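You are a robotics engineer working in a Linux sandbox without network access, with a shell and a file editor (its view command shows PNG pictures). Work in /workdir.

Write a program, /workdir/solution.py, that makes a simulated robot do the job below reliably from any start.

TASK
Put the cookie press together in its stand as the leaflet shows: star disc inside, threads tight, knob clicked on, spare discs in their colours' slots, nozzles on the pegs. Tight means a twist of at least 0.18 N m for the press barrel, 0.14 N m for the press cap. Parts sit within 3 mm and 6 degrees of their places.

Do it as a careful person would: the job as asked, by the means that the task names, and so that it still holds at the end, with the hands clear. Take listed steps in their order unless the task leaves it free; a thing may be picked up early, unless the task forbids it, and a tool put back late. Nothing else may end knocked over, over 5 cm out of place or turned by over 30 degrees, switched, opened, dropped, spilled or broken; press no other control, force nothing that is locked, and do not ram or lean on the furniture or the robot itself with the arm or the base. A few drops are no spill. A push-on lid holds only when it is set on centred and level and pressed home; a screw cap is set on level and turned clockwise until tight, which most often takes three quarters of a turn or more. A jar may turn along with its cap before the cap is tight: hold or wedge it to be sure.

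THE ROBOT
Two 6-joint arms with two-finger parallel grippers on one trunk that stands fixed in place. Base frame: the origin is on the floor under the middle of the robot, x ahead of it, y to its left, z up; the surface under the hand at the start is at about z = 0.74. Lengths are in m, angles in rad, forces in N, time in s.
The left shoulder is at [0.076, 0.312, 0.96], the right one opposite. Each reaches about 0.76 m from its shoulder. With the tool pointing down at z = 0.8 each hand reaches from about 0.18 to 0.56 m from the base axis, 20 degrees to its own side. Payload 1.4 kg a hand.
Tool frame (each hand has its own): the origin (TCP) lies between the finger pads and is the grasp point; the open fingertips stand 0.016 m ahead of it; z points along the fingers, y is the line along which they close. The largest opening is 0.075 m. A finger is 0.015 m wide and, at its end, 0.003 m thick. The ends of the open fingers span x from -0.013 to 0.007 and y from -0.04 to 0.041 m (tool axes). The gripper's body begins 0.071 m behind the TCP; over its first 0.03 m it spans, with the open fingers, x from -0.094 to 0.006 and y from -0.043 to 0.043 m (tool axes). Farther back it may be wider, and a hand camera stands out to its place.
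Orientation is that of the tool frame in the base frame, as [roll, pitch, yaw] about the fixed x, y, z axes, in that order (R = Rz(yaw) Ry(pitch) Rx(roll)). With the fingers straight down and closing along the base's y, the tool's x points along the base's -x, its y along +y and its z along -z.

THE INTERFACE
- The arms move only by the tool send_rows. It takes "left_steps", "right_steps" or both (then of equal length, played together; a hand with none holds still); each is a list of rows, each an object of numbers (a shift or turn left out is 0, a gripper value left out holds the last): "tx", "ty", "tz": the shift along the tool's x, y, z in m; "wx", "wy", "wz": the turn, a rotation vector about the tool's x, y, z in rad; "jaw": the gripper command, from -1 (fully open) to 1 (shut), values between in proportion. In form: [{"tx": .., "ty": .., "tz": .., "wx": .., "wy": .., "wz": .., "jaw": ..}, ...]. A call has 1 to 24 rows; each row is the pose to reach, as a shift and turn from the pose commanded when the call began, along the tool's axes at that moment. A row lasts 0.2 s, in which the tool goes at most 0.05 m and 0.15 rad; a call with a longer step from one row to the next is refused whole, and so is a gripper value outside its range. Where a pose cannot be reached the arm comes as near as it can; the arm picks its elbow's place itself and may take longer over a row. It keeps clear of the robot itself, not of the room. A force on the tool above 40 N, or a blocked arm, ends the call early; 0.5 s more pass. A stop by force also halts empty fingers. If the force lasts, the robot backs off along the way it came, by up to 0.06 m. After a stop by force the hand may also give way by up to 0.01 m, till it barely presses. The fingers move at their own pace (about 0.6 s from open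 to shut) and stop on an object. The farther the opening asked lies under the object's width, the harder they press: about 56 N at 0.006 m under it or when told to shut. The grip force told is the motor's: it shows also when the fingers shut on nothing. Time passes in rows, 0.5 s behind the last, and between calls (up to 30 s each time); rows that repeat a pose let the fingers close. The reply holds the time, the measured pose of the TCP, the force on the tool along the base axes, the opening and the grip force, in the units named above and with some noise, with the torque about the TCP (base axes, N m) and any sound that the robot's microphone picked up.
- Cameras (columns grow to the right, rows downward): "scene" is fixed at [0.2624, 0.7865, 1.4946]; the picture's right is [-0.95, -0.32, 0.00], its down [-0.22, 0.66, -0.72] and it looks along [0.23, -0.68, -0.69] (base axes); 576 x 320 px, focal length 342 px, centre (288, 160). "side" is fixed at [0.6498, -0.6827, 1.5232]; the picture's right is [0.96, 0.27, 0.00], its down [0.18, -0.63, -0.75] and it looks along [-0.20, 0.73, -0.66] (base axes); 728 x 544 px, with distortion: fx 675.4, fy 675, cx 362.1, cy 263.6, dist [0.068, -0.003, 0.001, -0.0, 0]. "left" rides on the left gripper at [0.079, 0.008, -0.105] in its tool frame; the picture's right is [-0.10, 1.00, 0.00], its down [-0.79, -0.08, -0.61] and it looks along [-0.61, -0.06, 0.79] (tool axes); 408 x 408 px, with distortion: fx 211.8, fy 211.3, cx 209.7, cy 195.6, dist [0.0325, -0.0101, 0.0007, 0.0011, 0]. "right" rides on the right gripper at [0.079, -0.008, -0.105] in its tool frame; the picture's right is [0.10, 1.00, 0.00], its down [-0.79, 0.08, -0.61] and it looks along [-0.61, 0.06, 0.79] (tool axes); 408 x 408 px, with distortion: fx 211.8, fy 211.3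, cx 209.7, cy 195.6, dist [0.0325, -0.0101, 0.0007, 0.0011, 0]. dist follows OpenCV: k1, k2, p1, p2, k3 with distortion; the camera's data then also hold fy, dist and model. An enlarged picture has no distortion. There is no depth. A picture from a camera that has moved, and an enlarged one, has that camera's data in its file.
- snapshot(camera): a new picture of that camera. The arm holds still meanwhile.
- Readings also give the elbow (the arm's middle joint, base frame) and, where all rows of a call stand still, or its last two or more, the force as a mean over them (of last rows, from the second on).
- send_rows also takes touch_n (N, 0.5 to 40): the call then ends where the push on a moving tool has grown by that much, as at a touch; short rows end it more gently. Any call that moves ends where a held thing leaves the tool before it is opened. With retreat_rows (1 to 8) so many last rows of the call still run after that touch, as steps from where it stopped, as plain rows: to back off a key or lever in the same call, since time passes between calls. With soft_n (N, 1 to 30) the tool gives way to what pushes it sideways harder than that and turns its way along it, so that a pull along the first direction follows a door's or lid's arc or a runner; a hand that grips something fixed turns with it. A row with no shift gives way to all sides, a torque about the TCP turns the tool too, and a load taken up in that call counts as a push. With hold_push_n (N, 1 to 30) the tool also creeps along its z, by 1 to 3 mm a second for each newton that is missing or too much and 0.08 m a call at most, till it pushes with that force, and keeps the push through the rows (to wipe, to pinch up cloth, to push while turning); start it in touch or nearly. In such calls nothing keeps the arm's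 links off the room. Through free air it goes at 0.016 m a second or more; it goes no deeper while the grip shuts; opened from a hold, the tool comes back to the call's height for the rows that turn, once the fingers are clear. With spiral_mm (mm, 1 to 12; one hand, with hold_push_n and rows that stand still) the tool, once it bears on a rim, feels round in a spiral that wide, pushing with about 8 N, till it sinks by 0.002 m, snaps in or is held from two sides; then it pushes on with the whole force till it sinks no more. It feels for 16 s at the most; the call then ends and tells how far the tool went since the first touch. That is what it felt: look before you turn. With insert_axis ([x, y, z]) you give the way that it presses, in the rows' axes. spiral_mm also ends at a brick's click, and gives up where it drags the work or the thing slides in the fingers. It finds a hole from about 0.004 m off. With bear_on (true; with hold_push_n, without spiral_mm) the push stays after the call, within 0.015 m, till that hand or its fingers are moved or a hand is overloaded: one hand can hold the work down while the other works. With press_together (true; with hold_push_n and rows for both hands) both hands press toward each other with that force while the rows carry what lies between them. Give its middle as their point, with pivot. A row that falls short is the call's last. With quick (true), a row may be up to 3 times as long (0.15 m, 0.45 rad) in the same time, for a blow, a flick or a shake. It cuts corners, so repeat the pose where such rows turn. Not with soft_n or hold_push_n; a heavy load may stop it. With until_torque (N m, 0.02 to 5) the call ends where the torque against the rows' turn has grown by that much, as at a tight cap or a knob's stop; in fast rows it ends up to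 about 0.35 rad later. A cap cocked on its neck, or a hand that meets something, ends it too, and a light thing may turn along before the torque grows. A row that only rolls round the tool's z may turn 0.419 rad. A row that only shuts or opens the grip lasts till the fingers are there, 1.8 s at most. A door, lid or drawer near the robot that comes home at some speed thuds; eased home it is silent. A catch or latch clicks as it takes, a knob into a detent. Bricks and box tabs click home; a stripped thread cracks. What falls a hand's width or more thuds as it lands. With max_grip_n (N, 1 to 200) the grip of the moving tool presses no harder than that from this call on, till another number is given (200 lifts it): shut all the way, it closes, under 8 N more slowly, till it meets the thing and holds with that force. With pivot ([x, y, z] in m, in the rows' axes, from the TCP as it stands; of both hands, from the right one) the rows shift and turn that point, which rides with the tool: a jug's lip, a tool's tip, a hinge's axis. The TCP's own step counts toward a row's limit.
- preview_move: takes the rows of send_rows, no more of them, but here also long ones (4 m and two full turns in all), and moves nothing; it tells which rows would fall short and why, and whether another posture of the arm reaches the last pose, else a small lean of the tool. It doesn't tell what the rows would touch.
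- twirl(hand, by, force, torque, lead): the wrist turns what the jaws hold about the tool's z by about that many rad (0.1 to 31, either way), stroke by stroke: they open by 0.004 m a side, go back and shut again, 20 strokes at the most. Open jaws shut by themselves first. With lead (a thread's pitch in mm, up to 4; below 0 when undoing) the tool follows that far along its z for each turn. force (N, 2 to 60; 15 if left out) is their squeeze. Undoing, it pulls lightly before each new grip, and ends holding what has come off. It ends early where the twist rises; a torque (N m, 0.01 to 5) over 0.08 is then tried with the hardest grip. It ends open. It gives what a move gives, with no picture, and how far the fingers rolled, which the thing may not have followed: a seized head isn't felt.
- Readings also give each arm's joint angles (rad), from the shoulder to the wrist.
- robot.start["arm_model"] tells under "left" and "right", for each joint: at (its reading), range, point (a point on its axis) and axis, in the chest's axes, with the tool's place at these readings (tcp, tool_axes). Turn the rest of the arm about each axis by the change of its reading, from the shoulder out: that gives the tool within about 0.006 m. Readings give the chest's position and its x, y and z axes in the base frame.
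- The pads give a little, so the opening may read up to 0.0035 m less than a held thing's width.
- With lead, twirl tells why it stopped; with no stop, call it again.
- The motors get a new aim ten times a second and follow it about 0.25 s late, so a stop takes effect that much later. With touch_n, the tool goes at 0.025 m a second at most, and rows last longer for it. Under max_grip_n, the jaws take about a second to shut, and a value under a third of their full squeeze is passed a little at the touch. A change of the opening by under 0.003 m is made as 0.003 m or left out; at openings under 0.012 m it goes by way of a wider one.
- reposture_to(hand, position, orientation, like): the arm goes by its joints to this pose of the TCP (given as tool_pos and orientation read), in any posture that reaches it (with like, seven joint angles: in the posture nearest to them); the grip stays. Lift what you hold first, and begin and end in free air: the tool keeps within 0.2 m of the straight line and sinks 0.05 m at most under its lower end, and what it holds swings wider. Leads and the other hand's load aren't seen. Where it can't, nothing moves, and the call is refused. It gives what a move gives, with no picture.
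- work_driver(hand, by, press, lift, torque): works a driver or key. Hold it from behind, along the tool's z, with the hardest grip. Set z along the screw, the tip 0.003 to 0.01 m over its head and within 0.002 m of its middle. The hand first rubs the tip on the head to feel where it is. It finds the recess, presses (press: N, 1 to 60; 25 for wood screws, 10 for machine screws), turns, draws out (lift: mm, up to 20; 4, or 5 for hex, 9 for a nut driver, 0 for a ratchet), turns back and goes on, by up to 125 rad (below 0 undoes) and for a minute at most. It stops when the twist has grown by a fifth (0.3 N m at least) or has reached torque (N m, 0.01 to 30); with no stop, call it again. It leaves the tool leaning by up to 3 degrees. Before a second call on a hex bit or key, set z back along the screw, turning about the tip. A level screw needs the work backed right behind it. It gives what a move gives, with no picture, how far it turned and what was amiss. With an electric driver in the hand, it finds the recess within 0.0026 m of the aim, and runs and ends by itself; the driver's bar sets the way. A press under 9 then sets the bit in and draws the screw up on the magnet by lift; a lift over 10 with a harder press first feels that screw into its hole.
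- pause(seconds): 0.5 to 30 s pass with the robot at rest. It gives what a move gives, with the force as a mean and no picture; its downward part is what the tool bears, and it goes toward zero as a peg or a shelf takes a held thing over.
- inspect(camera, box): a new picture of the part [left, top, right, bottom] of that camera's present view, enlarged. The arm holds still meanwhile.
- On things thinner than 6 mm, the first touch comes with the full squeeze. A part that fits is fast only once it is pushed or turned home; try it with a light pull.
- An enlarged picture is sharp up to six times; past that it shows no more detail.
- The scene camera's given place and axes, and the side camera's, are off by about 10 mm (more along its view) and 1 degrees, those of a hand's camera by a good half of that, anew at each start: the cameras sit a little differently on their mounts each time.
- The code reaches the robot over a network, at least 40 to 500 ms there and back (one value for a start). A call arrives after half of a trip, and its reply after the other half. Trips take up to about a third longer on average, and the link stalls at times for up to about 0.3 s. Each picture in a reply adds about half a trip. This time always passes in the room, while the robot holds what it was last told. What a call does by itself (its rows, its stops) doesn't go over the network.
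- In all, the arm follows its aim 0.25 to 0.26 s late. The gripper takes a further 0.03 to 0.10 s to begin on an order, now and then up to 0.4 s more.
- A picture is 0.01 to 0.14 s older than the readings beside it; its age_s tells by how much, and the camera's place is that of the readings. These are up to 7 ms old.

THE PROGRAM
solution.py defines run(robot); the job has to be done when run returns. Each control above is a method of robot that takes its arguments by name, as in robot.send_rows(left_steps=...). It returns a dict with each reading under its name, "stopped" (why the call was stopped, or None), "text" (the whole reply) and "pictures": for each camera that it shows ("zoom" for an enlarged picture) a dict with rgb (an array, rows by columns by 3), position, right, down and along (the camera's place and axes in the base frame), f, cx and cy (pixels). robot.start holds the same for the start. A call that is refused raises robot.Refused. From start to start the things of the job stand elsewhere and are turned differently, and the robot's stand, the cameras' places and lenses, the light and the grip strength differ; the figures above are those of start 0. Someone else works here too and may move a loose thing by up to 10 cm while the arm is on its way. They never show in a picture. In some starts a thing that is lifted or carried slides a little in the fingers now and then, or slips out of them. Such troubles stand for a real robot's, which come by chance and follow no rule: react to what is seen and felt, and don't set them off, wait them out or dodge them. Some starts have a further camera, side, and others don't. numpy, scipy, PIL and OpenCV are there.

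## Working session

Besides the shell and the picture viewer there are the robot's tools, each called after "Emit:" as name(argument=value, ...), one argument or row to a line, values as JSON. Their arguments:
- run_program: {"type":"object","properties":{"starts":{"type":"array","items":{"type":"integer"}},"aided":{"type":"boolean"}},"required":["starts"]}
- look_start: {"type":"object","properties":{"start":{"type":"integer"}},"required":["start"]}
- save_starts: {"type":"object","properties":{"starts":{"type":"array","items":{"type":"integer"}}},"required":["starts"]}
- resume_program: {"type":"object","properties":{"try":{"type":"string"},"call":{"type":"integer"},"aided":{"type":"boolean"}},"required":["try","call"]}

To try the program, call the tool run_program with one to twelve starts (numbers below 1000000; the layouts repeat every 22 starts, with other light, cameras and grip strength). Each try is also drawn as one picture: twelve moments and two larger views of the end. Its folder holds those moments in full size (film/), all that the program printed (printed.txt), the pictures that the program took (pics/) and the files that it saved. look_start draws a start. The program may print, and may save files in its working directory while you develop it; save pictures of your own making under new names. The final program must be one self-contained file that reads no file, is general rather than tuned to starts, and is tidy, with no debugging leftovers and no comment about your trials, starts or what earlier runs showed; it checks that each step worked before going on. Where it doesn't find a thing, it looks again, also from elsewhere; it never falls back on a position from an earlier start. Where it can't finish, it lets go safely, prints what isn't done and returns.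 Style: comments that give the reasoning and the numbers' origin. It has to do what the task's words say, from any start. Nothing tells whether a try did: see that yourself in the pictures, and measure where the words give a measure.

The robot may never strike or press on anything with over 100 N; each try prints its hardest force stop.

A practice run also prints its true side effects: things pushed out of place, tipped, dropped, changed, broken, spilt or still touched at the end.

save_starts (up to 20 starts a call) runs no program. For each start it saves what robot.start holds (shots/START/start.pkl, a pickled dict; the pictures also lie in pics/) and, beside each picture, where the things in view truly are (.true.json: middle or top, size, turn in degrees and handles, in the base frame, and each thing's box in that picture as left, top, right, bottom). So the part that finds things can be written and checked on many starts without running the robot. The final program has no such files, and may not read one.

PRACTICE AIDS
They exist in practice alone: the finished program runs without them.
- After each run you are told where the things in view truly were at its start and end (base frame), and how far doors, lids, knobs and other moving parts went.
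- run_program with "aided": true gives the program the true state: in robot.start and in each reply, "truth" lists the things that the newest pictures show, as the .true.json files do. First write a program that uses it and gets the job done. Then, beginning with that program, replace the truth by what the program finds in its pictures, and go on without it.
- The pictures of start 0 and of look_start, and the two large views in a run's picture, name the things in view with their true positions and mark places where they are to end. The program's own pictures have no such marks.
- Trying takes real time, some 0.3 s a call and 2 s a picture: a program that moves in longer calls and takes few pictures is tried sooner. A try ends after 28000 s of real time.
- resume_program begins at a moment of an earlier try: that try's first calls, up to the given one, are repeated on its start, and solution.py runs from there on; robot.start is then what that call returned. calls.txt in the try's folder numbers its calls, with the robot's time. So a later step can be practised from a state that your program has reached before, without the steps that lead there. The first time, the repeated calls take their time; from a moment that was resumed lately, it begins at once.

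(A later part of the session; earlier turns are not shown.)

```bash
cd /workdir && cat src/80_job.py
```

```text
# --------------------------------------------------------------------------
# The job.
# --------------------------------------------------------------------------

@dataclass
class Seat:
    pose: np.ndarray  # in the stand's frame
    entry: float  # mm above where it is let go, at which a part is clear of what it goes into
    guided: float  # mm above there from which it is guided, and is pressed instead of steered
    guides: tuple = ()  # the parts that it meets on its way in
    push: float = LIGHT
    snaps: bool = False
    sink: float = 0  # mm that it sinks after it is let go
    twist: float = 0  # N m, from the task
    wrench: list = None  # the grips to screw it by
    play: float = 3  # mm that it may be off, from the task; less where the seat does not centre it

    @property
    def rise(self):
        """How far above its place the hand must be able to hold the part."""
        return self.entry * MM + 0.02


# In the order of the leaflet's steps.
SEATS = {
    **{f"{colour} disc": Seat(on_edge(SLOT_X, y, DECK), 14, 2, play=2.4)
       for colour, y in zip(("red", "blue", "green"), SLOT_YS)},
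    **{name: Seat(shift(x * MM, y * MM, DECK * MM), 13, 4) for name, (x, y) in zip(NOZZLES, PEGS)},
    "ring": Seat(shift(z=DECK * MM), 8, 2),
    # The ring has no room for fingers beside the disc, so that is let go just over its mouth.
    "star disc": Seat(shift(z=21 * MM), 0, 0, ("ring",), push=0, sink=23),
    "barrel": Seat(shift(z=23 * MM), 9, 2, ("ring",), sink=6.5, twist=0.18, wrench=side_grips(48, 72, 6, 0, (-90, 90))),
    "plunger": Seat(shift(z=23.3 * MM), 85, 81, ("barrel",), FIRM),
    "cap": Seat(shift(z=96 * MM), 35, 3, ("plunger", "barrel"), sink=5.5, twist=0.14,
                wrench=side_grips(58, 9, 9, 0, (-90, 90))),
    "knob": Seat(shift(z=124 * MM), 12, 5, ("plunger",), FIRM, snaps=True),
}
SPARES, PRESS = [*SEATS][:3], [*SEATS][6:]  # each part of the press goes onto the one before
ENCLOSED = {"star disc": "barrel", "plunger": "barrel", "barrel": "cap"}  # hardly to be seen once that part is on
PATIENCE = 6  # setbacks with one part before it is given up


class Job:
    def __init__(self, robot):
        self.troubles = Setback, robot.Refused, ValueError  # the last where there is nothing to choose from
        self.bench = Bench(robot)
        self.calibration = Calibration(self.bench)
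        self.survey = Survey(self.bench)
        self.planner = Planner(self.bench)
        self.eyes = Eyes(self.bench)
        self.hands = Hands(self.bench, self.planner, self.eyes)
        self.done, self.setbacks, self.drags = set(), Counter(), Counter()
        self.arrow = 0  # how clearly the barrel's arrow was read

    def seat(self, name, above=0.0):
        pose = shift(z=above * MM) @ self.bench.things["stand"].pose @ SEATS[name].pose
        return Thing(name, KINDS[name].shape, pose)

    def sits(self, name, across, above, tilt):
        """Whether a part is at its seat, within so many millimetres and degrees."""
        if name not in self.bench.things:
            return False
        step = KINDS[name].offset(self.seat(name), self.bench.things[name]) / spread(1, 1, 1, 1)
        return np.hypot(*step[:2]) < across and -5 < step[2] < above and np.linalg.norm(step[3:]) < tilt

    def take_stock(self):
        """Find the things, and see whether what was done still holds."""
        things = self.bench.things
        self.calibration.run()
        self.survey.look_round()
        things.update({name: self.seat(name) for name in self.done})
        if not self.bench.loads():  # a held part hides too much
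            things.pop("towel", None)
            for name in KINDS:
                if not {name, ENCLOSED.get(name)} <= self.done:
                    self.survey.find_part(name, self.seat(name).pose)
                if name in self.done and self.sits(name, 5, 5, 15):
                    things[name] = self.seat(name)
                elif name in self.done:
                    self.done.remove(name)
                    if name in PRESS and self.done & {*PRESS[2:]}:
                        self.setbacks[name] = PATIENCE  # screwed parts cannot be taken one by one
            self.survey.find_towel()
            self.arrow = 0
            if "barrel" in things and "barrel" not in self.done:
                others = self.bench.around("barrel")
                self.heed_arrow(sum(arrow_sense(view, things["barrel"], others) for view in self.survey.views))
        self.bench.explored, self.survey.views = True, []

    def heed_arrow(self, sense):
        """The barrel's ends look alike; only its printed arrow tells which is to be up."""
        self.arrow = abs(sense)
        if sense < 0:
            self.bench.things["barrel"] = upended(self.bench.things["barrel"])

    def seek_arrow(self, arm):
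        """Look from both sides where the barrel lies; in the hand, look at what was underneath."""
        if arm:
            self.hands.show_barrel(arm)
            self.arrow = 1
        for sign in (1, -1):
            if not self.arrow:
                barrel = self.bench.things["barrel"]
                self.bench.park_both()
                self.heed_arrow(self.eyes.arrow_from(barrel, sign * unit(np.cross(barrel.axis, UP))))

    def make_way(self, thing, target):
        """Move the loose part that keeps the hands from another, or else drag that one."""
        things = self.bench.things
        loose = [things[name] for name in KINDS if name in {*things} - {thing.name, *self.done} and KINDS[name].steady]
        for blocker in loose:
            if np.linalg.norm(blocker.middle - thing.middle) < 0.22:  # the length of a hand
                del things[blocker.name]
                steps, _ = self.planner.plan(thing, target, SEATS[thing.name].rise, 0)
                things[blocker.name] = blocker
                if steps:
                    on_end = [tilt for tilt in KINDS[blocker.name].steady if tilt % 180 == 0]  # or it may roll off
                    hold = self.planner.best_hold(blocker, self.planner.stops(blocker.name, on_end))
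                    note("blocker", blocker.name, show(hold))
                    self.hands.take(hold, blocker)
                    return self.hands.put_aside(hold.arm)
        self.hands.rake(thing)
        self.drags[thing.name] += 1
        self.setbacks[thing.name] -= self.drags[thing.name] <= PATIENCE  # a drag is progress, for a while
        raise Setback(f"the {thing.name} had to be dragged")

    def bring(self, target):
        """Get a part into a hand in which it can go to its target. Returns that arm."""
        for _ in range(8):
            arm = self.bench.holder()
            if not arm and target.name not in self.bench.things:
                raise Setback(f"the {target.name} is not to be seen")
            if target.name == "barrel" and not self.arrow:
                self.seek_arrow(arm)
            start = hold_of(arm) if arm else self.bench.things[target.name]
            steps, cost = self.planner.plan(start, target, SEATS[target.name].rise, 0.3 * max(self.setbacks[target.name] - 1, 0))
            note("plan", target.name, cost, *map(show, steps))
            if not steps and arm:
                break
            if not steps:
                self.make_way(start, target)
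            elif steps[0] is target:
                return arm
            elif not arm:
                self.hands.take(steps[0], start)
            elif isinstance(steps[0], Hold):
                self.hands.pass_over(start, steps[0])
            else:
                self.hands.set_down(arm, steps[0])
        raise Setback(f"no way to get the {target.name} to its place")

    def insert(self, name):
        seat = SEATS[name]
        goal = self.seat(name, seat.sink)
        if name == "star disc" and self.sits(name, 8, 12, 40):  # caught in the ring, where no fingers get round it
            self.done.remove("ring")
            del self.bench.things[name]
            self.hands.empty(self.bench.things["ring"])
            self.fit("ring")
            raise Setback(f"the {name} had to be tipped out")
        if seat.push == FIRM and self.sits(name, 6, seat.guided + 2, 12):
            # A push fit that has begun to take must not be lifted: the press would come along.
            hold = self.planner.best_hold(self.eyes.examine(name), [goal])
            self.hands.seize(hold, self.bench.things[name])
            arm = hold.arm
            tool = displaced(arm.load, KINDS[name].offset(arm.load, goal)).pose @ inverse(arm.held.pose)
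            point = arm.held.pose[:3, 3]
        else:
            arm = self.bring(goal)
            tool, point = self.hands.line_up(arm, goal, seat, [self.seat(guide) for guide in seat.guides])
        if seat.push == FIRM:
            try:
                home = self.hands.lower(arm, tool, point, seat)
            finally:
                self.hands.let_go(arm)
            if seat.snaps and not home:
                raise Setback(f"the {name} does not click")
        elif seat.push:
            if not self.hands.lower(arm, tool, point, seat):
                self.eyes.check_load(arm, self.eyes.watching(arm.load))
                if arm.load.middle[2] > goal.middle[2] + 3 * MM:
                    raise Setback(f"the {name} does not go in")
            if name in SPARES:
                self.hands.centre(arm, goal)
            else:
                self.hands.let_go(arm)
        elif np.linalg.norm(arm.miss(tool, point)[:2]) > 1 * MM:  # its play in the ring
            raise Setback(f"the {name} is not over the ring")
        else:
            arm.release(arm.width + PLAY)
            arm.withdraw()
            self.bench.things[name] = self.seat(name)

    def fit(self, name):
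        """Do a part's step of the leaflet, going on from wherever that has got to."""
        seat = SEATS[name]
        loose = seat.sink * (seat.twist > 0) + 2.5
        if self.sits(name, 6, loose + 4, 15):
            self.eyes.examine(name)
        if seat.snaps or not self.sits(name, seat.play, loose, 6):
            self.insert(name)
            self.eyes.examine(name)
        note("INSERTED", name, KINDS[name].offset(self.seat(name), self.bench.things[name]) / spread(1, 1, 1, 1), tr(name, "stand"))
        if seat.twist and self.sits(name, 4, loose, 6):
            self.hands.screw(self.seat(name, seat.sink / 2), seat.wrench, seat.twist)
            self.bench.things[name] = self.seat(name)
            self.eyes.examine(name)
            note("SCREWED", name, KINDS[name].offset(self.seat(name), self.bench.things[name]) / spread(1, 1, 1, 1), tr(name, "stand"))
        if not self.sits(name, seat.play, 2.5, 6):
            raise Setback(f"the {name} does not sit right")
        self.bench.things[name] = self.seat(name)
        self.done.add(name)

    def check_spares(self):
        """A touch or a jolt can set a disc rolling, by less than a panorama shows."""
        for name in SPARES:
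            self.eyes.examine(name)
            note("SPARE", name, KINDS[name].offset(self.seat(name), self.bench.things[name]) / spread(1, 1, 1, 1))
            if not self.sits(name, SEATS[name].play, 2.5, 6):
                self.done.remove(name)
                self.setbacks[name] += 1

    def back_off(self):
        """Get the hands clear after a setback. Every second time, start afresh with a held part."""
        for arm in self.bench.arms:
            if arm.width < EMPTY:
                arm.held = None
        for arm in sorted(self.bench.arms, key=lambda arm: arm.held is not None):
            with suppress(*self.troubles):
                if len(self.bench.loads()) == 2:
                    self.hands.let_go(arm)
                elif arm.clearance(arm.q[None], arm.width, self.bench.obstacles(arm), arm.held) < 0.015:
                    arm.glide(LIFT * UP if arm.held else rotate(arm.tool, STANDOFF[:3, 3]), PADS)
                if arm.held and self.setbacks[arm.held.name] in ((2, 4) if KINDS[arm.held.name].steady else ()) + (PATIENCE,):
                    self.hands.put_aside(arm)

    def pending(self):
        """The steps that are left and can be tried; a part that is in a hand goes first."""
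        names = [name for name in SEATS if name not in self.done and self.setbacks[name] < PATIENCE]
        names = [name for name in names if name not in PRESS or self.done >= {*PRESS[:PRESS.index(name)]}]
        held = [load.name for load in self.bench.loads()]
        return [name for name in names if name in held or not held]

    def run(self):
        """Take stock and do what is left, till a fresh look shows that nothing is left."""
        while self.setbacks["survey"] < PATIENCE:
            step = "survey"
            try:
                self.take_stock()
                if not self.pending():
                    break
                while self.pending():
                    step = self.pending()[0]
                    note(checkpoint(self, step))
                    self.fit(step)
                    if step in (*SPARES, "knob") and self.done >= {*SPARES}:
                        self.check_spares()
                self.setbacks[step] += 1
            except self.troubles as trouble:
                print(f"Setback: {trouble}")
                note("SETBACK", step, trouble, traceback.extract_tb(trouble.__traceback__)[-4:])
                self.setbacks[step] += 1
                self.back_off()
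        for arm in self.bench.arms * 2:
            with suppress(*self.troubles):
                if arm.held:
                    self.hands.put_aside(arm)
                self.bench.park(arm)
        missing = [name for name in SEATS if name not in self.done]
        print(f"Not done: {', '.join(missing)}" if missing else "The cookie press is put together.")


def run(robot):
    Job(robot).run()
```

```bash
cd /workdir && cat src/70_hands.py src/65_eyes.py
```

```text
# --------------------------------------------------------------------------
# Handling: taking, passing, lowering, pressing and screwing.
# --------------------------------------------------------------------------

LIGHT, FIRM = 4, 34  # N to seat a loose part, and at most for a push fit (they take up to 25)


def hold_of(arm):
    return Hold(arm, Grip(inverse(arm.held.pose), arm.width))


class Hands:
    def __init__(self, bench, planner, eyes):
        self.bench, self.planner, self.eyes = bench, planner, eyes

    def close_on(self, hold, thing, tool):
        """Come up to a part, see where it is, and shut the fingers on it."""
        arm, grip, kind = hold.arm, hold.grip, KINDS[thing.name]
        self.bench.go(arm, arm.model.solve(tool @ STANDOFF), grip.opening)
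        for short, stride, doubt in ((25 * MM, 8 * MM, spread(5, 2.5, 2, 5)), (0, 4 * MM, spread(1.5, 1.5, 1, 1))):
            seen = displaced(thing, kind.offset(thing, self.eyes.spot([arm], thing, doubt, 12 * MM)))
            thing, tool = seen, seen.pose @ inverse(thing.pose) @ tool
            if np.linalg.norm(step_between(arm.tool, tool)[3:]) > 2.5 * DEG:
                arm.follow(np.array([arm.q, arm.model.solve(tool @ STANDOFF)]), 0.015)
            if arm.creep(tool @ shift(z=-short), PADS, tool[:3, 2], stride) > 4 * MM:
                raise Setback(f"the fingers met something at the {thing.name}")
        if grip.bears:
            tool = shift(z=-HOVER) @ tool
            arm.creep(shift(z=-10 * MM) @ tool, TIPS, -UP)
            arm.send([arm.aim + arm.strain(arm.q, LIGHT, TIPS)])
        arm.grip(kind.squeeze)
        note("gripped", arm.width, grip.width, arm.reading("gripper_force"))
        if not max(grip.width - 4.5 * MM, EMPTY) < arm.width < grip.width + 2.5 * MM:
            arm.release(grip.opening)
            raise Setback(f"the fingers missed the {thing.name}")
        arm.held = thing.at(inverse(tool) @ thing.pose)

    def seize(self, hold, thing):
        self.bench.park(self.bench.other(hold.arm))
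        hold.arm.model.trim(np.eye(4))
        self.close_on(hold, thing, hold.arm.model.tool(self.planner.stance(hold, thing)[0]))
        del self.bench.things[thing.name]

    def take(self, hold, thing):
        self.seize(hold, thing)
        hold.arm.glide(LIFT * UP, PADS)
        self.eyes.check_load(hold.arm)

    def let_go(self, arm):
        """Open the fingers a little and draw them back."""
        arm.relax()
        if arm.held and not self.bench.other(arm).held:
            self.bench.things[arm.held.name] = arm.load
        arm.release(min(arm.width + PLAY, OPEN))
        arm.withdraw()

    def pass_over(self, giver, taker):
        self.bench.park(taker.arm)
        postures = self.planner.meeting(giver.arm.held.name, giver, taker)
        self.bench.go(giver.arm, postures[0])
        grip = inverse(giver.arm.model.tool(postures[0]) @ giver.arm.held.pose) @ taker.arm.model.tool(postures[1])
        self.eyes.check_load(giver.arm)
        self.close_on(taker, giver.arm.load, giver.arm.load.pose @ grip)
        self.let_go(giver.arm)
        self.bench.park(giver.arm)
        self.eyes.check_load(taker.arm)

    def set_down(self, arm, target):
        self.bench.park(self.bench.other(arm))
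        tool = arm.model.tool(self.planner.stance(hold_of(arm), target)[0])
        self.bench.go(arm, arm.model.solve(shift(z=0.02) @ tool))
        arm.creep(shift(z=-6 * MM) @ tool, PADS, -UP)
        self.let_go(arm)

    def put_aside(self, arm):
        """Set the held part down on a bare spot, in a steady way if the grip allows it."""
        for tilt in (*KINDS[arm.held.name].steady, *range(0, 181, 30)):
            stops = self.planner.stops(arm.held.name, [tilt])
            costs = [self.planner.stance(hold_of(arm), stop)[1] for stop in stops]
            if np.isfinite(costs).any():
                return self.set_down(arm, stops[np.argmin(costs)])
        raise Setback(f"no place to put the {arm.held.name} down")

    def empty(self, ring):
        """Take the ring and tip it out, low over a bare spot."""
        stops = [stop.at(shift(z=height) @ stop.pose) for height in (0.02, 0.05, 0.09)
                 for stop in self.planner.stops(ring.name, [115])]
        hold = self.planner.best_hold(ring, stops)
        self.take(hold, ring)
        options = [self.planner.stance(hold, stop) for stop in stops]
        note("empty", show(hold), np.array([cost for _, cost in options]))
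        self.bench.go_to_any(hold.arm, [posture for posture, cost in options if np.isfinite(cost)], None)

    def rake(self, thing):
        """Drag a part under the fingertips, toward the robot and into the open."""
        arm, tool, way = self.planner.touch(thing, self.planner.way_out(thing))
        note("rake", thing.name, way / MM)
        self.bench.park(self.bench.other(arm))
        arm.model.trim(np.eye(4))
        self.bench.go(arm, arm.model.solve(shift(z=LIFT) @ tool), 0.0)
        arm.creep(tool, TIPS, -UP, 8 * MM)
        arm.creep(shift(z=-LIFT) @ tool, TIPS, -UP)
        arm.glide(way, TIPS, 4 * MM)
        arm.glide((LIFT + HOVER) * UP, TIPS)

    def show_barrel(self, arm):
        """Show the other camera both sides of the barrel that the fingers leave free, for its arrow."""
        helper, offers = self.bench.other(arm), self.planner.offers[arm][:600]
        self.bench.park(helper)
        offers = offers[arm.clearance(offers, OPEN, self.bench.obstacles(arm), arm.held) > TRANSIT_MARGIN]
        for sign in (1, -1):
            side = sign * unit(np.cross(arm.held.axis, (0, 1, 0)))
            sides = arm.model.tool(offers)[:, :3, :3] @ side
            self.bench.go(arm, offers[np.argmax(sides @ (0, helper.model.foot[1, 3], 0.3))])
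            sense = self.eyes.arrow_from(arm.load, rotate(arm.tool, side))
            if sense:
                arm.held = arm.held if sense > 0 else upended(arm.held)
                return
        raise Setback("the barrel's arrow is not to be seen")

    def line_up(self, arm, goal, seat, guides):
        """Hold the part just over where it goes in. Returns the tool's goal and the part's leading point."""
        self.bench.park(self.bench.other(arm))
        posture, _ = self.planner.stance(hold_of(arm), goal, seat.rise)
        entry = seat.entry * MM
        self.bench.go(arm, arm.model.solve(shift(z=entry + 0.018) @ arm.model.tool(posture)))
        self.eyes.watch(self.bench.other(arm), arm.load, [arm.q, posture])
        lowest = np.r_[goal.middle[:2], goal.bottom]
        watchers = self.eyes.watching(arm.load)
        near = (1 if seat.push else 0.7) * MM  # a part that is dropped in cannot feel its way
        for attempt in range(4 if seat.push else 7):
            for watcher in watchers if attempt == 0 else [arm]:
                self.eyes.register(watcher, goal.middle)
            if attempt == 0:  # the parts that it meets have some play
                sways = [self.eyes.spot(watchers, guide, spread(1, 1, 1, 2)).pose @ inverse(guide.pose) for guide in guides]
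                aside = (np.mean([carry(sway, lowest + entry * UP) for sway in sways or [np.eye(4)]], 0) - lowest) * (1, 1, 0)
            self.eyes.check_load(arm, watchers)
            step = KINDS[goal.name].offset(arm.load, goal.at(shift(*aside) @ goal.pose))
            tool = displaced(arm.load, step).pose @ inverse(arm.held.pose)
            point = carry(inverse(tool), lowest + aside)
            note("askew", step / spread(1, 1, 1, 1), aside / MM, tr(goal.name))
            righted = arm.model.solve(shift(z=entry + 0.012) @ tool)
            if np.linalg.norm(step[3:]) > (1.3 + 0.5 * attempt) * DEG and arm.model.slack(righted) > -0.05:
                self.bench.go(arm, righted)
            elif attempt and np.linalg.norm(arm.miss(tool, point)[:2]) < near:
                break
            arm.creep(shift(z=entry + 3 * MM) @ tool, point, -UP, 8 * MM, 0.8 * near)
        return tool, point

    def press(self, arm, tool, point, most, snaps):
        """Push the part straight down from where it is, the harder the more it sticks.

        Returns whether it got home: with a snap, or to a standstill at its goal.
        """
        tool = shift(*-arm.miss(tool, point)[:2]) @ tool
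        push, stuck, left, home = 0, 0, -arm.miss(tool, point)[2], False
        while push <= most and left > -6 * MM and not home:
            path = arm.model.solve(shift(z=-arm.miss(tool, point)[2] - np.array([0, 3 * MM])) @ tool)
            arm.send(arm.paced(np.array([arm.aim, leading(path)[0] + arm.strain(path[1], push, point)]), 0.01))
            before, left = left, FLEX * push - arm.miss(tool, point)[2]
            note("  push", push, left / MM, -arm.miss(tool, point) / MM, step_between(tool, arm.tool)[3:] / DEG, arm.reading("wrist_force"))
            stuck = stuck + 1 if before - left < 1 * MM else 0
            push += 2 if stuck else -1 if before - left > 6 * MM and push else 0
            home = "snap" in arm.sounds if snaps else left < 2.5 * MM and stuck > 1 or left < -4 * MM
        arm.send(arm.paced(np.array([arm.aim, arm.model.solve(shift(z=left) @ tool)]), 0.01))
        return home

    def lower(self, arm, tool, point, seat):
        """Lower the part into its seat; where it catches on a rim, feel round for the way in."""
        arm.sounds = ""
        for radius in (0, 2 * MM, 3.5 * MM):
            if radius:
                angles, swell = np.arange(25) * np.pi / 4, np.sin(np.linspace(0, np.pi, 25)).clip(0) ** 0.5
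                sway = shift(radius * swell * np.cos(angles), radius * swell * np.sin(angles), -arm.miss(tool, point)[2])
                path = arm.model.solve(sway @ tool)
                arm.send(leading(path) + arm.strain(path[0], 3, point))
            arm.creep(shift(z=min(seat.guided * MM, -arm.miss(tool, point)[2])) @ tool, point, -UP)
            if self.press(arm, tool, point, seat.push, seat.snaps):
                return True
        return False

    def centre(self, arm, goal):
        """A disc rolls along its slot till it finds a rest. Shift it, turned as it rests, to the middle."""
        opening, watchers = arm.width + PLAY, self.eyes.watching(goal)
        arm.relax()
        arm.release(opening)
        for near in np.linspace(1.3 * MM, 2.2 * MM, 7):
            disc = self.bench.things[goal.name] = self.eyes.spot(watchers, goal, spread(2.5, 2, 2, 2))
            note("rolled", (disc.middle - goal.middle) / MM)
            if np.linalg.norm((disc.middle - goal.middle)[:2]) < near:
                break
            arm.grip(KINDS[goal.name].squeeze)
            arm.glide(4 * MM * UP, PADS)
            disc = self.eyes.spot(watchers, disc.at(shift(z=3 * MM) @ disc.pose), spread(2.5, 2, 2, 2))
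            arm.creep(shift(*goal.middle + MM * UP - disc.middle) @ arm.tool, PADS, -UP, across=0.8 * MM)
            arm.release(opening)
        arm.withdraw()

    def stroke(self, arm, path, limit=np.inf):
        """Turn notch by notch till the twist passes a limit. Returns the twists read."""
        twists = []
        while len(twists) < len(path) // 2 and max(twists, default=0) <= limit:
            notch = path[2 * len(twists):][:3]
            arm.send(leading(notch) + arm.strain(notch[0], 2 * np.isfinite(limit), PADS))  # 2 N make the thread take
            twists.append(arm.reading("torque")[2])
            note("  twist", twists[-1], arm.miss(arm.model.tool(notch[2]), PADS) / MM, arm.reading("wrist_force"))
        return twists

    def screw(self, thing, grips, twist):
        """Turn a part clockwise, stroke by stroke, till it resists with a twist."""
        arm, tools = self.planner.sweep(thing, grips)
        self.bench.park(self.bench.other(arm))
        self.bench.go(arm, arm.model.solve(tools[0] @ STANDOFF), OPEN)
        limit, resisted = None, False
        for _ in range(int(1000 * DEG / (len(tools) // 2 * NOTCH)) + 4):  # both threads take two turns
            seen = self.eyes.spot([arm], thing, spread(2, 2, 1.5, 0.1))
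            path = arm.model.solve(shift(*seen.middle - thing.middle) @ tools)
            arm.creep(arm.model.tool(path[0]), PADS, tools[0, :3, 2], 8 * MM)
            if limit is None:
                # A stroke with open fingers shows what the joints' friction adds to the
                # reading. The reading is good to 0.05 N m; go twice that beyond.
                twists = self.stroke(arm, path)
                limit = np.median(twists) + twist + 0.1
                note("free", np.array(twists) * 10)
            else:
                arm.grip(30)
                twists = self.stroke(arm, path, limit)
                note("stroke", np.array(twists) * 10, limit, arm.width, fresh(arm, thing.name, "ring"))
                # A jerk may fake the stop; the true one is met again after a new grip.
                if resisted and twists[-1] > limit:
                    return self.let_go(arm)
                resisted = twists[-1] > limit
                if resisted:
                    arm.relax()
                arm.release(OPEN)
            arm.follow(np.vstack([arm.q, path[:2 * len(twists):4][::-1]]), 0.04)
        raise Setback(f"the {thing.name} does not get tight")


# --------------------------------------------------------------------------
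# Close looks, to guide the hands.
# --------------------------------------------------------------------------

class Eyes:
    def __init__(self, bench):
        self.bench = bench

    def spot(self, arms, thing, freedom, margin=8 * MM, points=None, rivals=()):
        """Look at a thing from where the arms are. Returns it at its fitted pose, or a rival that fits better."""
        points, others = thing.corners if points is None else points, self.bench.beside(thing.name)
        views = [arm.look(points, margin, others=self.bench.other(arm).body()) for arm in arms]
        found = match(views, thing, freedom, others)
        note("spot", thing.name, len(arms), found.score, found.count, step_between(thing.pose, found.thing.pose) / spread(1, 1, 1, 1), thing=found.thing, views=len(arms))
        for rival in rivals:
            other = match(views, rival, freedom, others)
            note("rival", other.score, other.count)
            found = other if other.score > found.score + 0.05 and other.count > found.count / 2 else found
        if found.score < 0.55:  # it may have slid, rolled or been moved farther than was thought
            views = [arm.look(points, margin + 20 * MM, others=self.bench.other(arm).body()) for arm in arms]
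            steps = self.bench.random.normal(0, 2.5, (20, 6)) @ (np.diag(freedom) if freedom.ndim == 1 else freedom.T)
            best = max((match(views, displaced(thing, step), freedom, others) for step in steps),
                       key=lambda other: other.score * min(other.count / (found.count + 1), 1))
            found = best if best.score > max(0.55, found.score + 0.12) else found
            note("wider", thing.name, best.score, best.count, step_between(thing.pose, best.thing.pose) / spread(1, 1, 1, 1), thing=best.thing, views=len(arms))
        if found.score < 0.4:
            raise Setback(f"the {thing.name} is not where it should be")
        return found.thing

    def check_load(self, arm, arms=None):
        """See how the part sits in the fingers; it can slide and pivot between the pads."""
        load = arm.load
        wobble = 4 if load.shape is DISC and arm.width > 0.02 else 1.5  # a disc held by its rim
        freedom = np.kron(np.eye(2), arm.tool[:3, :3]) * np.r_[3 * MM, 1 * MM, 3 * MM, np.radians([wobble, 6, wobble])]
        load = self.spot(arms or [arm], load, about(carry(arm.tool, PADS) - load.middle) @ freedom)
        arm.held = load.at(inverse(arm.tool) @ load.pose)

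    def register(self, arm, point):
        """Trim an arm's model so that it sees the stand, near a point, right where it is."""
        stand = self.bench.things["stand"]
        point = np.r_[point[:2], stand.middle[2]]
        arm.model.trim(np.eye(4))
        if Trace(arm.field(), stand, [*self.bench.beside("stand"), *arm.body()[:2], arm.palm_front()]).count > 60:
            seen = self.spot([arm], stand, about(point - stand.middle) * spread(2.5, 2, 0.4, 0.6), 0.08, point[None])
            arm.model.trim(stand.pose @ inverse(seen.pose))

    def watching(self, thing):
        """The arms whose cameras have a thing in near view."""
        return [arm for arm in self.bench.arms
                if np.linalg.norm(arm.field().eye - thing.middle) < 0.37 and arm.field().frames(thing.middle, 15)]

    def watch(self, helper, thing, postures=()):
        """Bring a camera to look at a thing, crosswise to the other arm's and clear of its postures."""
        other = self.bench.other(helper)
        sight = unit(other.field().eye - thing.middle)
        choice, _ = self.bench.vantages(helper, thing, 0.34, lambda sights: np.abs(np.cross(sights, sight)[:, 2]),
                                        [link for q in postures for link in other.body(q)])
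        if len(choice):
            self.bench.go_to_any(helper, choice, 0.0)

    def arrow_from(self, barrel, side):
        """Look for the barrel's arrow from one side. Returns its sense along the barrel's z, or 0."""
        arm = self.bench.face(barrel, lambda sights: 3 * sights @ side)
        view = arm.look(barrel.corners, 10 * MM, others=self.bench.other(arm).body())
        self.bench.park(arm)
        others = self.bench.around("barrel")
        return arrow_sense(view, match([view], barrel, spread(4, 3, 2, 3), others).thing, others)

    def examine(self, name):
        """Measure a part on the stand with both cameras."""
        thing = self.bench.things[name]
        for arm in self.bench.arms:
            if arm not in self.watching(thing):
                self.watch(arm, thing)
        for arm in self.watching(thing):
            self.register(arm, thing.middle)
        rivals = tipped(thing) if name == "star disc" else ()  # it can catch on the ring's mouth
        self.bench.things[name] = self.spot(self.watching(thing), thing, spread(1.5, 3, 3, 3), rivals=rivals)
        return self.bench.things[name]
```

```bash
cd /workdir && cat src/30_arm.py
```

```text
# --------------------------------------------------------------------------
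# The arms.
# --------------------------------------------------------------------------

JOINTS = [0, 1, 3, 4, 5, 6]  # the readings hold a dummy third joint
# Link lengths as in robot.start["arm_model"], with the arm stretched ahead.
SHOULDER, UPPER_ARM, FOREARM, WRIST = 0.02, 0.264, (0.245, 0.06), 0.0741
FLANGE = shift(0.1662, 0, -0.044) @ ry(np.pi / 2)
STIFFNESS = np.array([80.0, 80, 80, 10, 10, 10])  # N m/rad: force read per lag
# How far friction keeps each moving joint behind its aim: as a rule, and at most.
FRICTION = np.array([0.11, 0.62, 0.45, 0.27, 0.2, 0.2]) * DEG
MOST_FRICTION = np.array([0.45, 1.2, 1.1, 0.9, 0.7, 0.7]) * DEG
FLEX = 0.4 * MM  # m/N by which a pressing hand is read lower than it is
OPEN, EMPTY = 0.075, 0.5 * MM  # the widest opening, and less than a held disc reads
PADS, TIPS = 10 * MM * UP, 16 * MM * UP  # where the fingers touch a part, and end, in the tool's frame
STANDOFF = shift(z=-40 * MM)  # a hand comes and goes along its fingers
# Postures that hold a camera 0.4 m over the table's near edge, looking ahead and down.
# At the outer one an arm is out of the other's way.
INNER_LOOKOUT, OUTER_LOOKOUT = np.radians([(34, 0, 84, 81, 102, 50), (-29, -5, 88, 80, 75, -36)])


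def finger_shape(side):
    """A finger about its pad: a 12 mm tip that widens backward and thickens."""
    sections = [(16, -7, 0, 2.5), (-12, -34, 0, 7), (-40, -62, 1, 19), (-54, -96, 2, 27), (-78, -96, 2, 30)]
    rings = [[(x, side * y, z) for x in (6.5, back) for y in (inner, outer)]
             for z, back, inner, outer in sections]
    return Shape([Solid(a + b) for a, b in zip(rings, rings[1:])])


def finger_outline(width):
    """Both fingers' silhouette as the hand's own camera sees it."""
    corners = np.array([(6, 24, -50), (6, 6.5, -12), (6, 2, 16), (6, 0, 16), (-6, 0, 16), (-45, 1, -24)])
    rows = []
    for side in (-1, 1):
        line = (corners + (0, width / MM / 2, 0)) * (1, side, 1)
        for a, b, count in zip(line, line[1:], (10, 14, 4, 8, 16)):
            points = strew(a, b, np.linalg.norm(b - a) / count)
            rows.append(edge_rows(points, unit(b - a), np.eye(3)[0], np.eye(3)[0]))
    return Shape([prism(rectangle(1, 1), 0, 1)], rows)


FINGERS = {side: finger_shape(side) for side in (-1, 1)}
PALM = Shape([prism(rectangle(102, 92, -45), -96, -68), turned([(31, -205), (31, -96)], x=-44),
              prism(rectangle(24, 36, -85), -115, -96),
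              prism(rectangle(90, 26, 30), -127, -114),  # the camera's stalk
              Solid([(85 + x, y, -115 + z) for x, z in polygon(21, 8) for y in (-23, 23)])])
WRIST_MOTOR = Shape([turned([(34, 30), (34, 100)], x=74), prism(rectangle(80, 76, 5), -36, 75)])
FOREARM_TUBE = Shape([Solid([(x, y, z + dz) for x, z in ((-30, 0), (60, 60), (245, 60))
                             for y, dz in polygon(38, 8)])])
UPPER_TUBE = Shape([turned([(45, 0), (45, 300)])])


def hand_at(tool, width):
    return [*(Thing("finger", FINGERS[side], tool @ shift(y=side * width / 2)) for side in (-1, 1)),
            Thing("palm", PALM, tool)]


class Kinematics:
    """Where a hand truly is, given its joint readings.

    The readings are off by a shift and turn of the arm's foot, an offset in
    each joint and the links' sag; the camera sits a little off on its mount.
    `errors` holds all these; they are fitted to sightings of the stand.
    """

    DOUBT = np.r_[spread(15, 15, 0.5, 0.5), np.array([1.5, 2, 2, 4, 4, 5]) * DEG,
                  np.full(4, 0.6 * DEG), spread(0.4, 0.4, 0.5, 0.5)]

    def __init__(self, model, chest):
        self.mount = np.eye(4)  # the camera in the tool's frame
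        self.foot = shift(*model["point"][0][:2]) @ shift(*chest)
        self.sense = np.sign(model["axis"][0][2])  # the arms mirror each other
        self.limits = np.array(model["range"])[JOINTS]
        self.set_errors(np.zeros(len(self.DOUBT)))

    def set_errors(self, errors):
        self.errors = errors
        self.skew = nudge(np.eye(4), errors[16:])
        self.trim(np.eye(4))

    def trim(self, correction):
        """Correct what the model leaves unexplained, for postures near the present one."""
        self.base = correction @ nudge(self.foot, self.errors[:6]) @ inverse(self.foot)

    def chain(self, q):
        """Frames of the upper arm, forearm, wrist and tool, as they are read."""
        q = np.moveaxis(q, -1, 0)
        upper = self.foot @ rz(self.sense * q[0]) @ shift(SHOULDER) @ ry(q[1])
        fore = upper @ shift(z=UPPER_ARM) @ ry(q[2] - np.pi / 2)
        wrist = fore @ shift(FOREARM[0], 0, FOREARM[1]) @ ry(q[3])
        tool = wrist @ shift(WRIST) @ rz(self.sense * (np.pi / 2 - q[4])) @ rx(self.sense * q[5]) @ FLANGE
        return upper, fore, wrist, tool

    def unchain(self, tool):
        """The readings, elbow up, at which the tool is read at a pose, or NaN."""
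        hand = inverse(self.foot) @ tool @ inverse(FLANGE)
        x, y, z = np.moveaxis(hand[..., :3, 3], -1, 0)
        slew = np.arctan2(y, x)
        hand = rz(-slew) @ hand
        pitch = np.arctan2(-hand[..., 2, 0], hand[..., 0, 0])
        out, up = np.hypot(x, y) - SHOULDER - WRIST * np.cos(pitch), z + WRIST * np.sin(pitch)
        forearm = np.hypot(*FOREARM)
        cosine = (out ** 2 + up ** 2 - UPPER_ARM ** 2 - forearm ** 2) / (2 * UPPER_ARM * forearm)
        bend = np.arccos(np.where(np.abs(cosine) < 1, cosine, np.nan))
        shoulder = np.arctan2(out, up) - np.arctan2(forearm * np.sin(bend), UPPER_ARM + forearm * np.cos(bend))
        elbow = bend + np.arctan2(FOREARM[1], FOREARM[0])
        return np.stack([self.sense * slew, shoulder, elbow, pitch - shoulder - elbow + np.pi / 2,
                         np.pi / 2 - self.sense * np.arcsin(hand[..., 1, 0].clip(-1, 1)),
                         self.sense * np.arctan2(-hand[..., 1, 2], hand[..., 1, 1])], axis=-1)

    def joint_errors(self, q):
        """Offsets, and sag in proportion to the weight's lever about each joint."""
        fore = q[..., 1] + q[..., 2] - np.pi / 2
        pitch = fore + q[..., 3]
        hand = np.cos(pitch) * (0.6 + 0.4 * np.sin(q[..., 4]))
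        elbow = 0.78 * np.cos(fore - 0.24) + 0.22 * hand
        shoulder = np.sin(q[..., 1]) + 0.7 * elbow
        sideways = np.sin(pitch) * np.cos(q[..., 4])
        levers = np.stack([0 * hand, shoulder - 1, elbow - 0.8, hand - 0.4, sideways, 0 * hand], axis=-1)
        return self.errors[6:12] + levers * np.r_[0, self.errors[12:16], 0]

    def links(self, q):
        return [self.base @ frame for frame in self.chain(q + self.joint_errors(q))]

    def tool(self, q):
        return self.links(q)[-1]

    def camera(self, q):
        return self.tool(q) @ self.skew @ self.mount

    def solve(self, tool):
        """The readings at which the tool truly has a pose, or NaN."""
        true = q = self.unchain(inverse(self.base) @ tool)
        for _ in range(3):
            q = true - self.joint_errors(q)
        return q

    def slack(self, q):
        """Angle left to the nearest joint limit or to a stretched elbow."""
        room = np.minimum(q - self.limits[:, 0], self.limits[:, 1] - q).min(-1)
        # The elbow is straight at 0.24 rad; the wrist locks at its fifth joint's ends.
        room = np.minimum(room, np.minimum(q[..., 2] - 0.5, 1.3 - np.abs(q[..., 4] - np.pi / 2)))
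        return np.nan_to_num(room, nan=-1.0)

    def jacobian(self, q, point=(0, 0, 0), as_read=False):
        postures = q + np.vstack([np.zeros(6), 1e-5 * np.eye(6)])
        poses = (self.chain(postures)[-1] if as_read else self.tool(postures)) @ shift(*point)
        return step_between(poses[0], poses[1:]).T * 1e5


def leading(path):
    """The aims that take the joints along a path, against their friction."""
    return path[1:] + (np.diff(path, axis=0) / (0.07 * DEG)).clip(-1, 1) * FRICTION


def camera_pose(picture):
    pose = shift(*picture["position"])
    pose[:3, :3] = Rotation.from_matrix(np.c_[picture["right"], picture["down"], picture["along"]]).as_matrix()
    return pose


class Arm:
    """One arm: its readings, its moves and its camera."""

    def __init__(self, robot, side, readings):
        self.robot, self.side, self.readings = robot, side, readings
        self.picture = robot.start["pictures"][side]
        self.model = Kinematics(robot.start["arm_model"][side], readings["chest position"])
        self.given_mount = inverse(self.model.chain(self.q)[-1]) @ camera_pose(self.picture)
        self.model.mount = self.given_mount
        self.aim = self.q  # the joint angles last commanded
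        self.aim_known = False
        self.lag = np.zeros(6)  # where each joint stands within its friction's slack
        self.held = None  # a Thing, its pose in the tool's frame
        self.sounds = ""

    def reading(self, name):
        return np.array(self.readings[f"{self.side}_{name}"], float)

    def call(self, control, **arguments):
        reply = getattr(self.robot, control)(**arguments)
        self.readings.update(reply)
        self.sounds += reply["text"].partition("heard:")[2]
        return reply

    @property
    def q(self):
        """Joint angles; the tool's position is read more finely than they are."""
        coarse = self.reading("joint angles")[JOINTS]
        rates = self.model.jacobian(coarse, as_read=True)[:3]
        miss = self.reading("tool_pos") - self.model.chain(coarse)[-1][:3, 3]
        return coarse + rates.T @ np.linalg.solve(rates @ rates.T + 0.03 * np.eye(3), miss)

    @property
    def tool(self):
        return self.model.tool(self.q)

    @property
    def width(self):
        return float(self.reading("gripper_width"))

    @property
    def load(self):
        """The held part, in the base frame."""
        return self.held.at(self.tool @ self.held.pose)

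    def body(self, q=None, width=None):
        """The arm's links as things, the fingers first."""
        upper, fore, wrist, tool = self.model.links(self.q if q is None else q)
        return [*hand_at(tool, self.width if width is None else width), Thing("wrist", WRIST_MOTOR, wrist),
                Thing("forearm", FOREARM_TUBE, fore), Thing("upper arm", UPPER_TUBE, upper)]

    def clearance(self, postures, width, obstacles, held=None):
        """Room about the arm in each posture, beyond what its shapes may be off by."""
        upper, fore, wrist, tool = self.model.links(postures)
        groups = [(tool, FINGERS[side], shift(y=side * width / 2), 0) for side in (-1, 1)]
        groups += [(tool, PALM, np.eye(4), 3 * MM), (wrist, WRIST_MOTOR, np.eye(4), 8 * MM),
                   (fore, FOREARM_TUBE, np.eye(4), 8 * MM)]
        groups += [(tool, held.shape, held.pose, 0)] if held else []
        rooms = [room_about(shape, frames @ pose, obstacles) - allowance for frames, shape, pose, allowance in groups]
        # The robot refuses to bring a hand within 70 mm of its upper arm's axis.
        palm = carry(inverse(upper) @ tool, PALM.corners)
        palm[..., 2] -= palm[..., 2].clip(0, UPPER_ARM)
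        return np.min([*rooms, np.linalg.norm(palm, axis=2).min(1) - 70 * MM], axis=0)

    def send(self, aims, width=None, **options):
        """Command one set of joint angles per row. Returns the last reply."""
        if np.isnan(aims).any():
            raise Setback(f"the {self.side} arm is stretched out")
        for first in range(0, len(aims), 24):
            batch = np.array(aims[first:first + 24])
            poses = inverse(self.model.chain(self.aim)[-1]) @ self.model.chain(batch)[-1]
            rows = [dict(zip(("tx", "ty", "tz", "wx", "wy", "wz"), step))
                    for step in step_between(np.eye(4), poses).tolist()]
            if width is not None:
                for row in rows:
                    row["jaw"] = float(np.clip(1 - 2 * width / OPEN, -1, 1))
            reply = self.call("send_rows", **{f"{self.side}_steps": rows}, **options)
            for aim in batch:
                self.aim, self.lag = aim, (self.lag + aim - self.aim).clip(-FRICTION, FRICTION)
            if "left the tool" in reply["text"]:
                self.held = None
            if reply["stopped"] or "out of reach" in reply["text"]:
                self.aim, self.aim_known = self.q, False
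                raise Setback(f"the {self.side} arm was stopped: {reply['stopped'] or 'out of reach'}")
        return reply

    def relax(self):
        """Aim outright where the arm is, so that it does not spring when the fingers open."""
        aim = self.q
        pose = self.model.chain(aim)[-1]
        with suppress(self.robot.Refused):  # as it is next to the other hand
            self.call("reposture_to", hand=self.side, position=pose[:3, 3].tolist(),
                      orientation=Rotation.from_matrix(pose[:3, :3]).as_euler("xyz").tolist(),
                      like=np.insert(aim, 2, 0).tolist())
            self.aim, self.aim_known, self.lag = aim, True, np.zeros(6)

    def pin_aim(self):
        """Rows count from the commanded pose, which is not told after a stop."""
        if not self.aim_known:
            self.relax()

    def paced(self, corners, stride):
        """Rows along a joint path, none longer than `stride` (or 3 rad per metre of it)."""
        if np.isnan(corners).any():
            return corners
        fine = np.vstack([corners[:1], *(np.linspace(a, b, 21)[1:] for a, b in zip(corners, corners[1:]))])
        tools = self.model.chain(fine)[-1]
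        steps = step_between(tools[:-1], tools[1:])
        lengths = np.max([np.linalg.norm(steps[:, :3], axis=1), np.linalg.norm(steps[:, 3:], axis=1) / 3,
                          np.abs(np.diff(fine, axis=0)).max(1) / 4], axis=0)
        run = np.r_[0, np.cumsum(lengths + 1e-9)]
        # The soft arm swings after a sudden stop, so the last rows get shorter.
        strides = [min(stride, 4 * MM)]
        while sum(strides) < run[-1]:
            strides.insert(0, min(stride, 2.5 * strides[0]))
        marks = np.cumsum(strides) * run[-1] / sum(strides)
        return np.stack([np.interp(marks, run, joint) for joint in fine.T], axis=1)

    def follow(self, corners, stride, width=None):
        """Run along a joint path through free air."""
        self.pin_aim()
        self.send(self.paced(np.vstack([self.aim, leading(corners)]), stride), width)

    def joint_rates(self):
        """How the joints' aims change with a commanded shift."""
        return np.linalg.inv(self.model.jacobian(self.aim, as_read=True))[:, :3]

    def send_shifts(self, shifts, **options):
        """Command shifts from the present aim, and no turn.

        Commands are resolved to about half a degree, so that any turn jolts
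        the joints by millimetres; a plain shift is good to half a millimetre.
        """
        return self.send(self.model.unchain(shift(*np.transpose(shifts)) @ self.model.chain(self.aim)[-1]), **options)

    def glide(self, offset, point, stride=8 * MM, **options):
        """Move a point of the hand along a straight line."""
        self.pin_aim()
        rates, joint_rates = self.model.jacobian(self.q, point)[:3], self.joint_rates()
        count = int(1.5 * np.linalg.norm(offset) / stride) + 1
        line = np.outer(1 - (1 - np.arange(1, count + 1) / count) ** 1.5, offset)
        shifts = line.copy()
        for _ in range(60):  # grow the commands till they have taken up the friction's slack
            lag = self.lag + shifts @ joint_rates.T
            shifts += 0.5 * (line - (lag - lag.clip(-FRICTION, FRICTION)) @ rates.T)
        return self.send_shifts(line + 0.8 * (shifts - line), **options)  # better short than past

    def withdraw(self):
        """Draw the hand back along its fingers, as far as the arm reaches that way."""
        ways = np.outer((1, 0.75, 0.5, 0.25), rotate(self.tool, STANDOFF[:3, 3]))
        self.glide(ways[np.argmax(self.model.slack(self.model.solve(shift(*ways.T) @ self.tool)) > -0.05)], PADS)

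    def miss(self, goal, point):
        """The way from a point of the hand to where it is at a goal pose."""
        return carry(goal, point) - carry(self.tool, point)

    def held_back(self, point):
        """How far something other than the joints' friction keeps a point from its aim."""
        # Commands are rounded to millimetres, which are degrees to a nearly straight elbow.
        outward = unit(self.model.links(self.q)[2][:3, 3] - self.model.foot[:3, 3])
        leads = self.aim - self.q + np.outer([0, -0.5, 0.5, -1, 1], self.joint_rates() @ outward * MM)
        excess = leads - leads.clip(-MOST_FRICTION, MOST_FRICTION)
        return self.model.jacobian(self.q, point)[:3] @ excess[dot(excess, excess).argmin()]

    def creep(self, goal, point, way, stride=3 * MM, across=1.5 * MM):
        """Bring a point of the hand to a goal along a line, unless it meets something.

        The friction varies too much to be foreseen, so this goes in short
        steps, each of which mends the last. Returns the distance left.
        """
        nearest, idle = np.inf, 0
        while idle < 6:
            miss, held_back = self.miss(goal, point), self.held_back(point)
            left = miss @ way
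            aside = miss - left * way
            off = np.linalg.norm(aside)
            distance = np.hypot(max(left, 0), off)
            nearest, idle = (distance, 0) if distance < nearest - 0.6 * MM else (nearest, idle + 1)
            note("  creep", round(left / MM, 1), aside / MM, held_back / MM)
            if held_back @ way > (3 * MM if idle else 9 * MM) or left < 1 * MM and off < across:
                break
            ahead = min(max(left, 0), max(left / 2, 3 * MM), stride * np.clip(1.5 - off / stride, 0, 1))
            self.glide((ahead + held_back @ way) * way + 0.7 * unit(aside) * max(off - across / 4, 0) - held_back, point)
        return self.miss(goal, point) @ way

    def strain(self, q, push, point):
        """How far ahead to aim the joints, which are springs, to press a point down."""
        return self.model.jacobian(q, point)[2] * -push / STIFFNESS

    def grip(self, squeeze):
        self.send([self.aim], 0.0, max_grip_n=squeeze)
        self.send([self.aim] * 2)

    def release(self, opening):
        self.send([self.aim], opening, max_grip_n=200)
        self.held = None

    def field(self):
        """What the camera would show now; for its geometry only."""
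        return View(self.picture, self.model.camera(self.q))

    def look(self, points=None, margin=0.0, box=None, others=()):
        """An enlarged picture about some points, or of a box of pixels."""
        whole = self.field()
        if box is None:
            pixels = whole.project(points).clip(0, whole.size)
            half = np.ptp(pixels, axis=0).max() / 2 + margin * whole.scale(points.mean(0))
            half = np.clip(half, whole.size[0] / 10, whole.size[0] / 2.2)
            middle = ((pixels.min(0) + pixels.max(0)) / 2).clip(half, whole.size - half)
            box = np.r_[middle - half, middle + half].clip(0, whole.size[0])
        picture = self.robot.inspect(camera=self.side, box=[float(edge) for edge in box])["pictures"]["zoom"]
        # The picture has the finest reading of the hand's turn, but its place has an offset of its own.
        pose = camera_pose(picture) @ inverse(self.given_mount)
        pose[:3, 3] = self.reading("tool_pos")
        self.readings[f"{self.side}_joint angles"] = np.insert(self.model.unchain(pose), 2, 0)
        return View(picture, self.model.camera(self.q), [*self.body()[:2], self.palm_front(), *others])

    def panorama(self, others):
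        """The half of the picture that the fingers leave free, from eight enlarged tiles."""
        size = len(self.picture["rgb"])
        tile = 0.28 * size
        tiles = [self.look(box=(x, y, x + tile, y + tile), others=others)
                 for y in (0, 0.85 * tile) for x in np.linspace(0, 0.999 * size - tile, 4)]
        return stitch(tiles)

    def palm_front(self):
        return Thing("palm", Shape(PALM.solids[:2]), self.tool)
```

```bash
cd /workdir && python3 dev/ev.py 043 111
```

```text
== 043_start111 2135 calls real 6284 in calls 3189 cpu 2912 MB 1035
   ring: p0.3 L58/30 !is not to be[1383] @1512 c0.38(565,-23,787;1.8) !is not to be[1512] @1639 c0.32(299,48,773;1.3) !is not to be[1639] @1766 c0.45(548,-259,770;7.8) !is not to be[1766] @1893 c0.34(587,-253,766;-7.2) !is not to be[1893] @2000 c0.56(584,-245,770;-7.7) p5.2 R58/-98 L58/30 !is not where it[2003]
   plunger: p0.4 R9/52 !SLIP[918] @957 c0.68(667,-204,758;-2.6) p1.6 R9/128 L9/45 !does not sit right[1113] @1162 c0.65(599,58,821;9.9) p0.3 L9/45 !barrel is not where[1190] @1231 c0.65(599,58,821;9.9) p0.2  !barrel is not where[1239]
```

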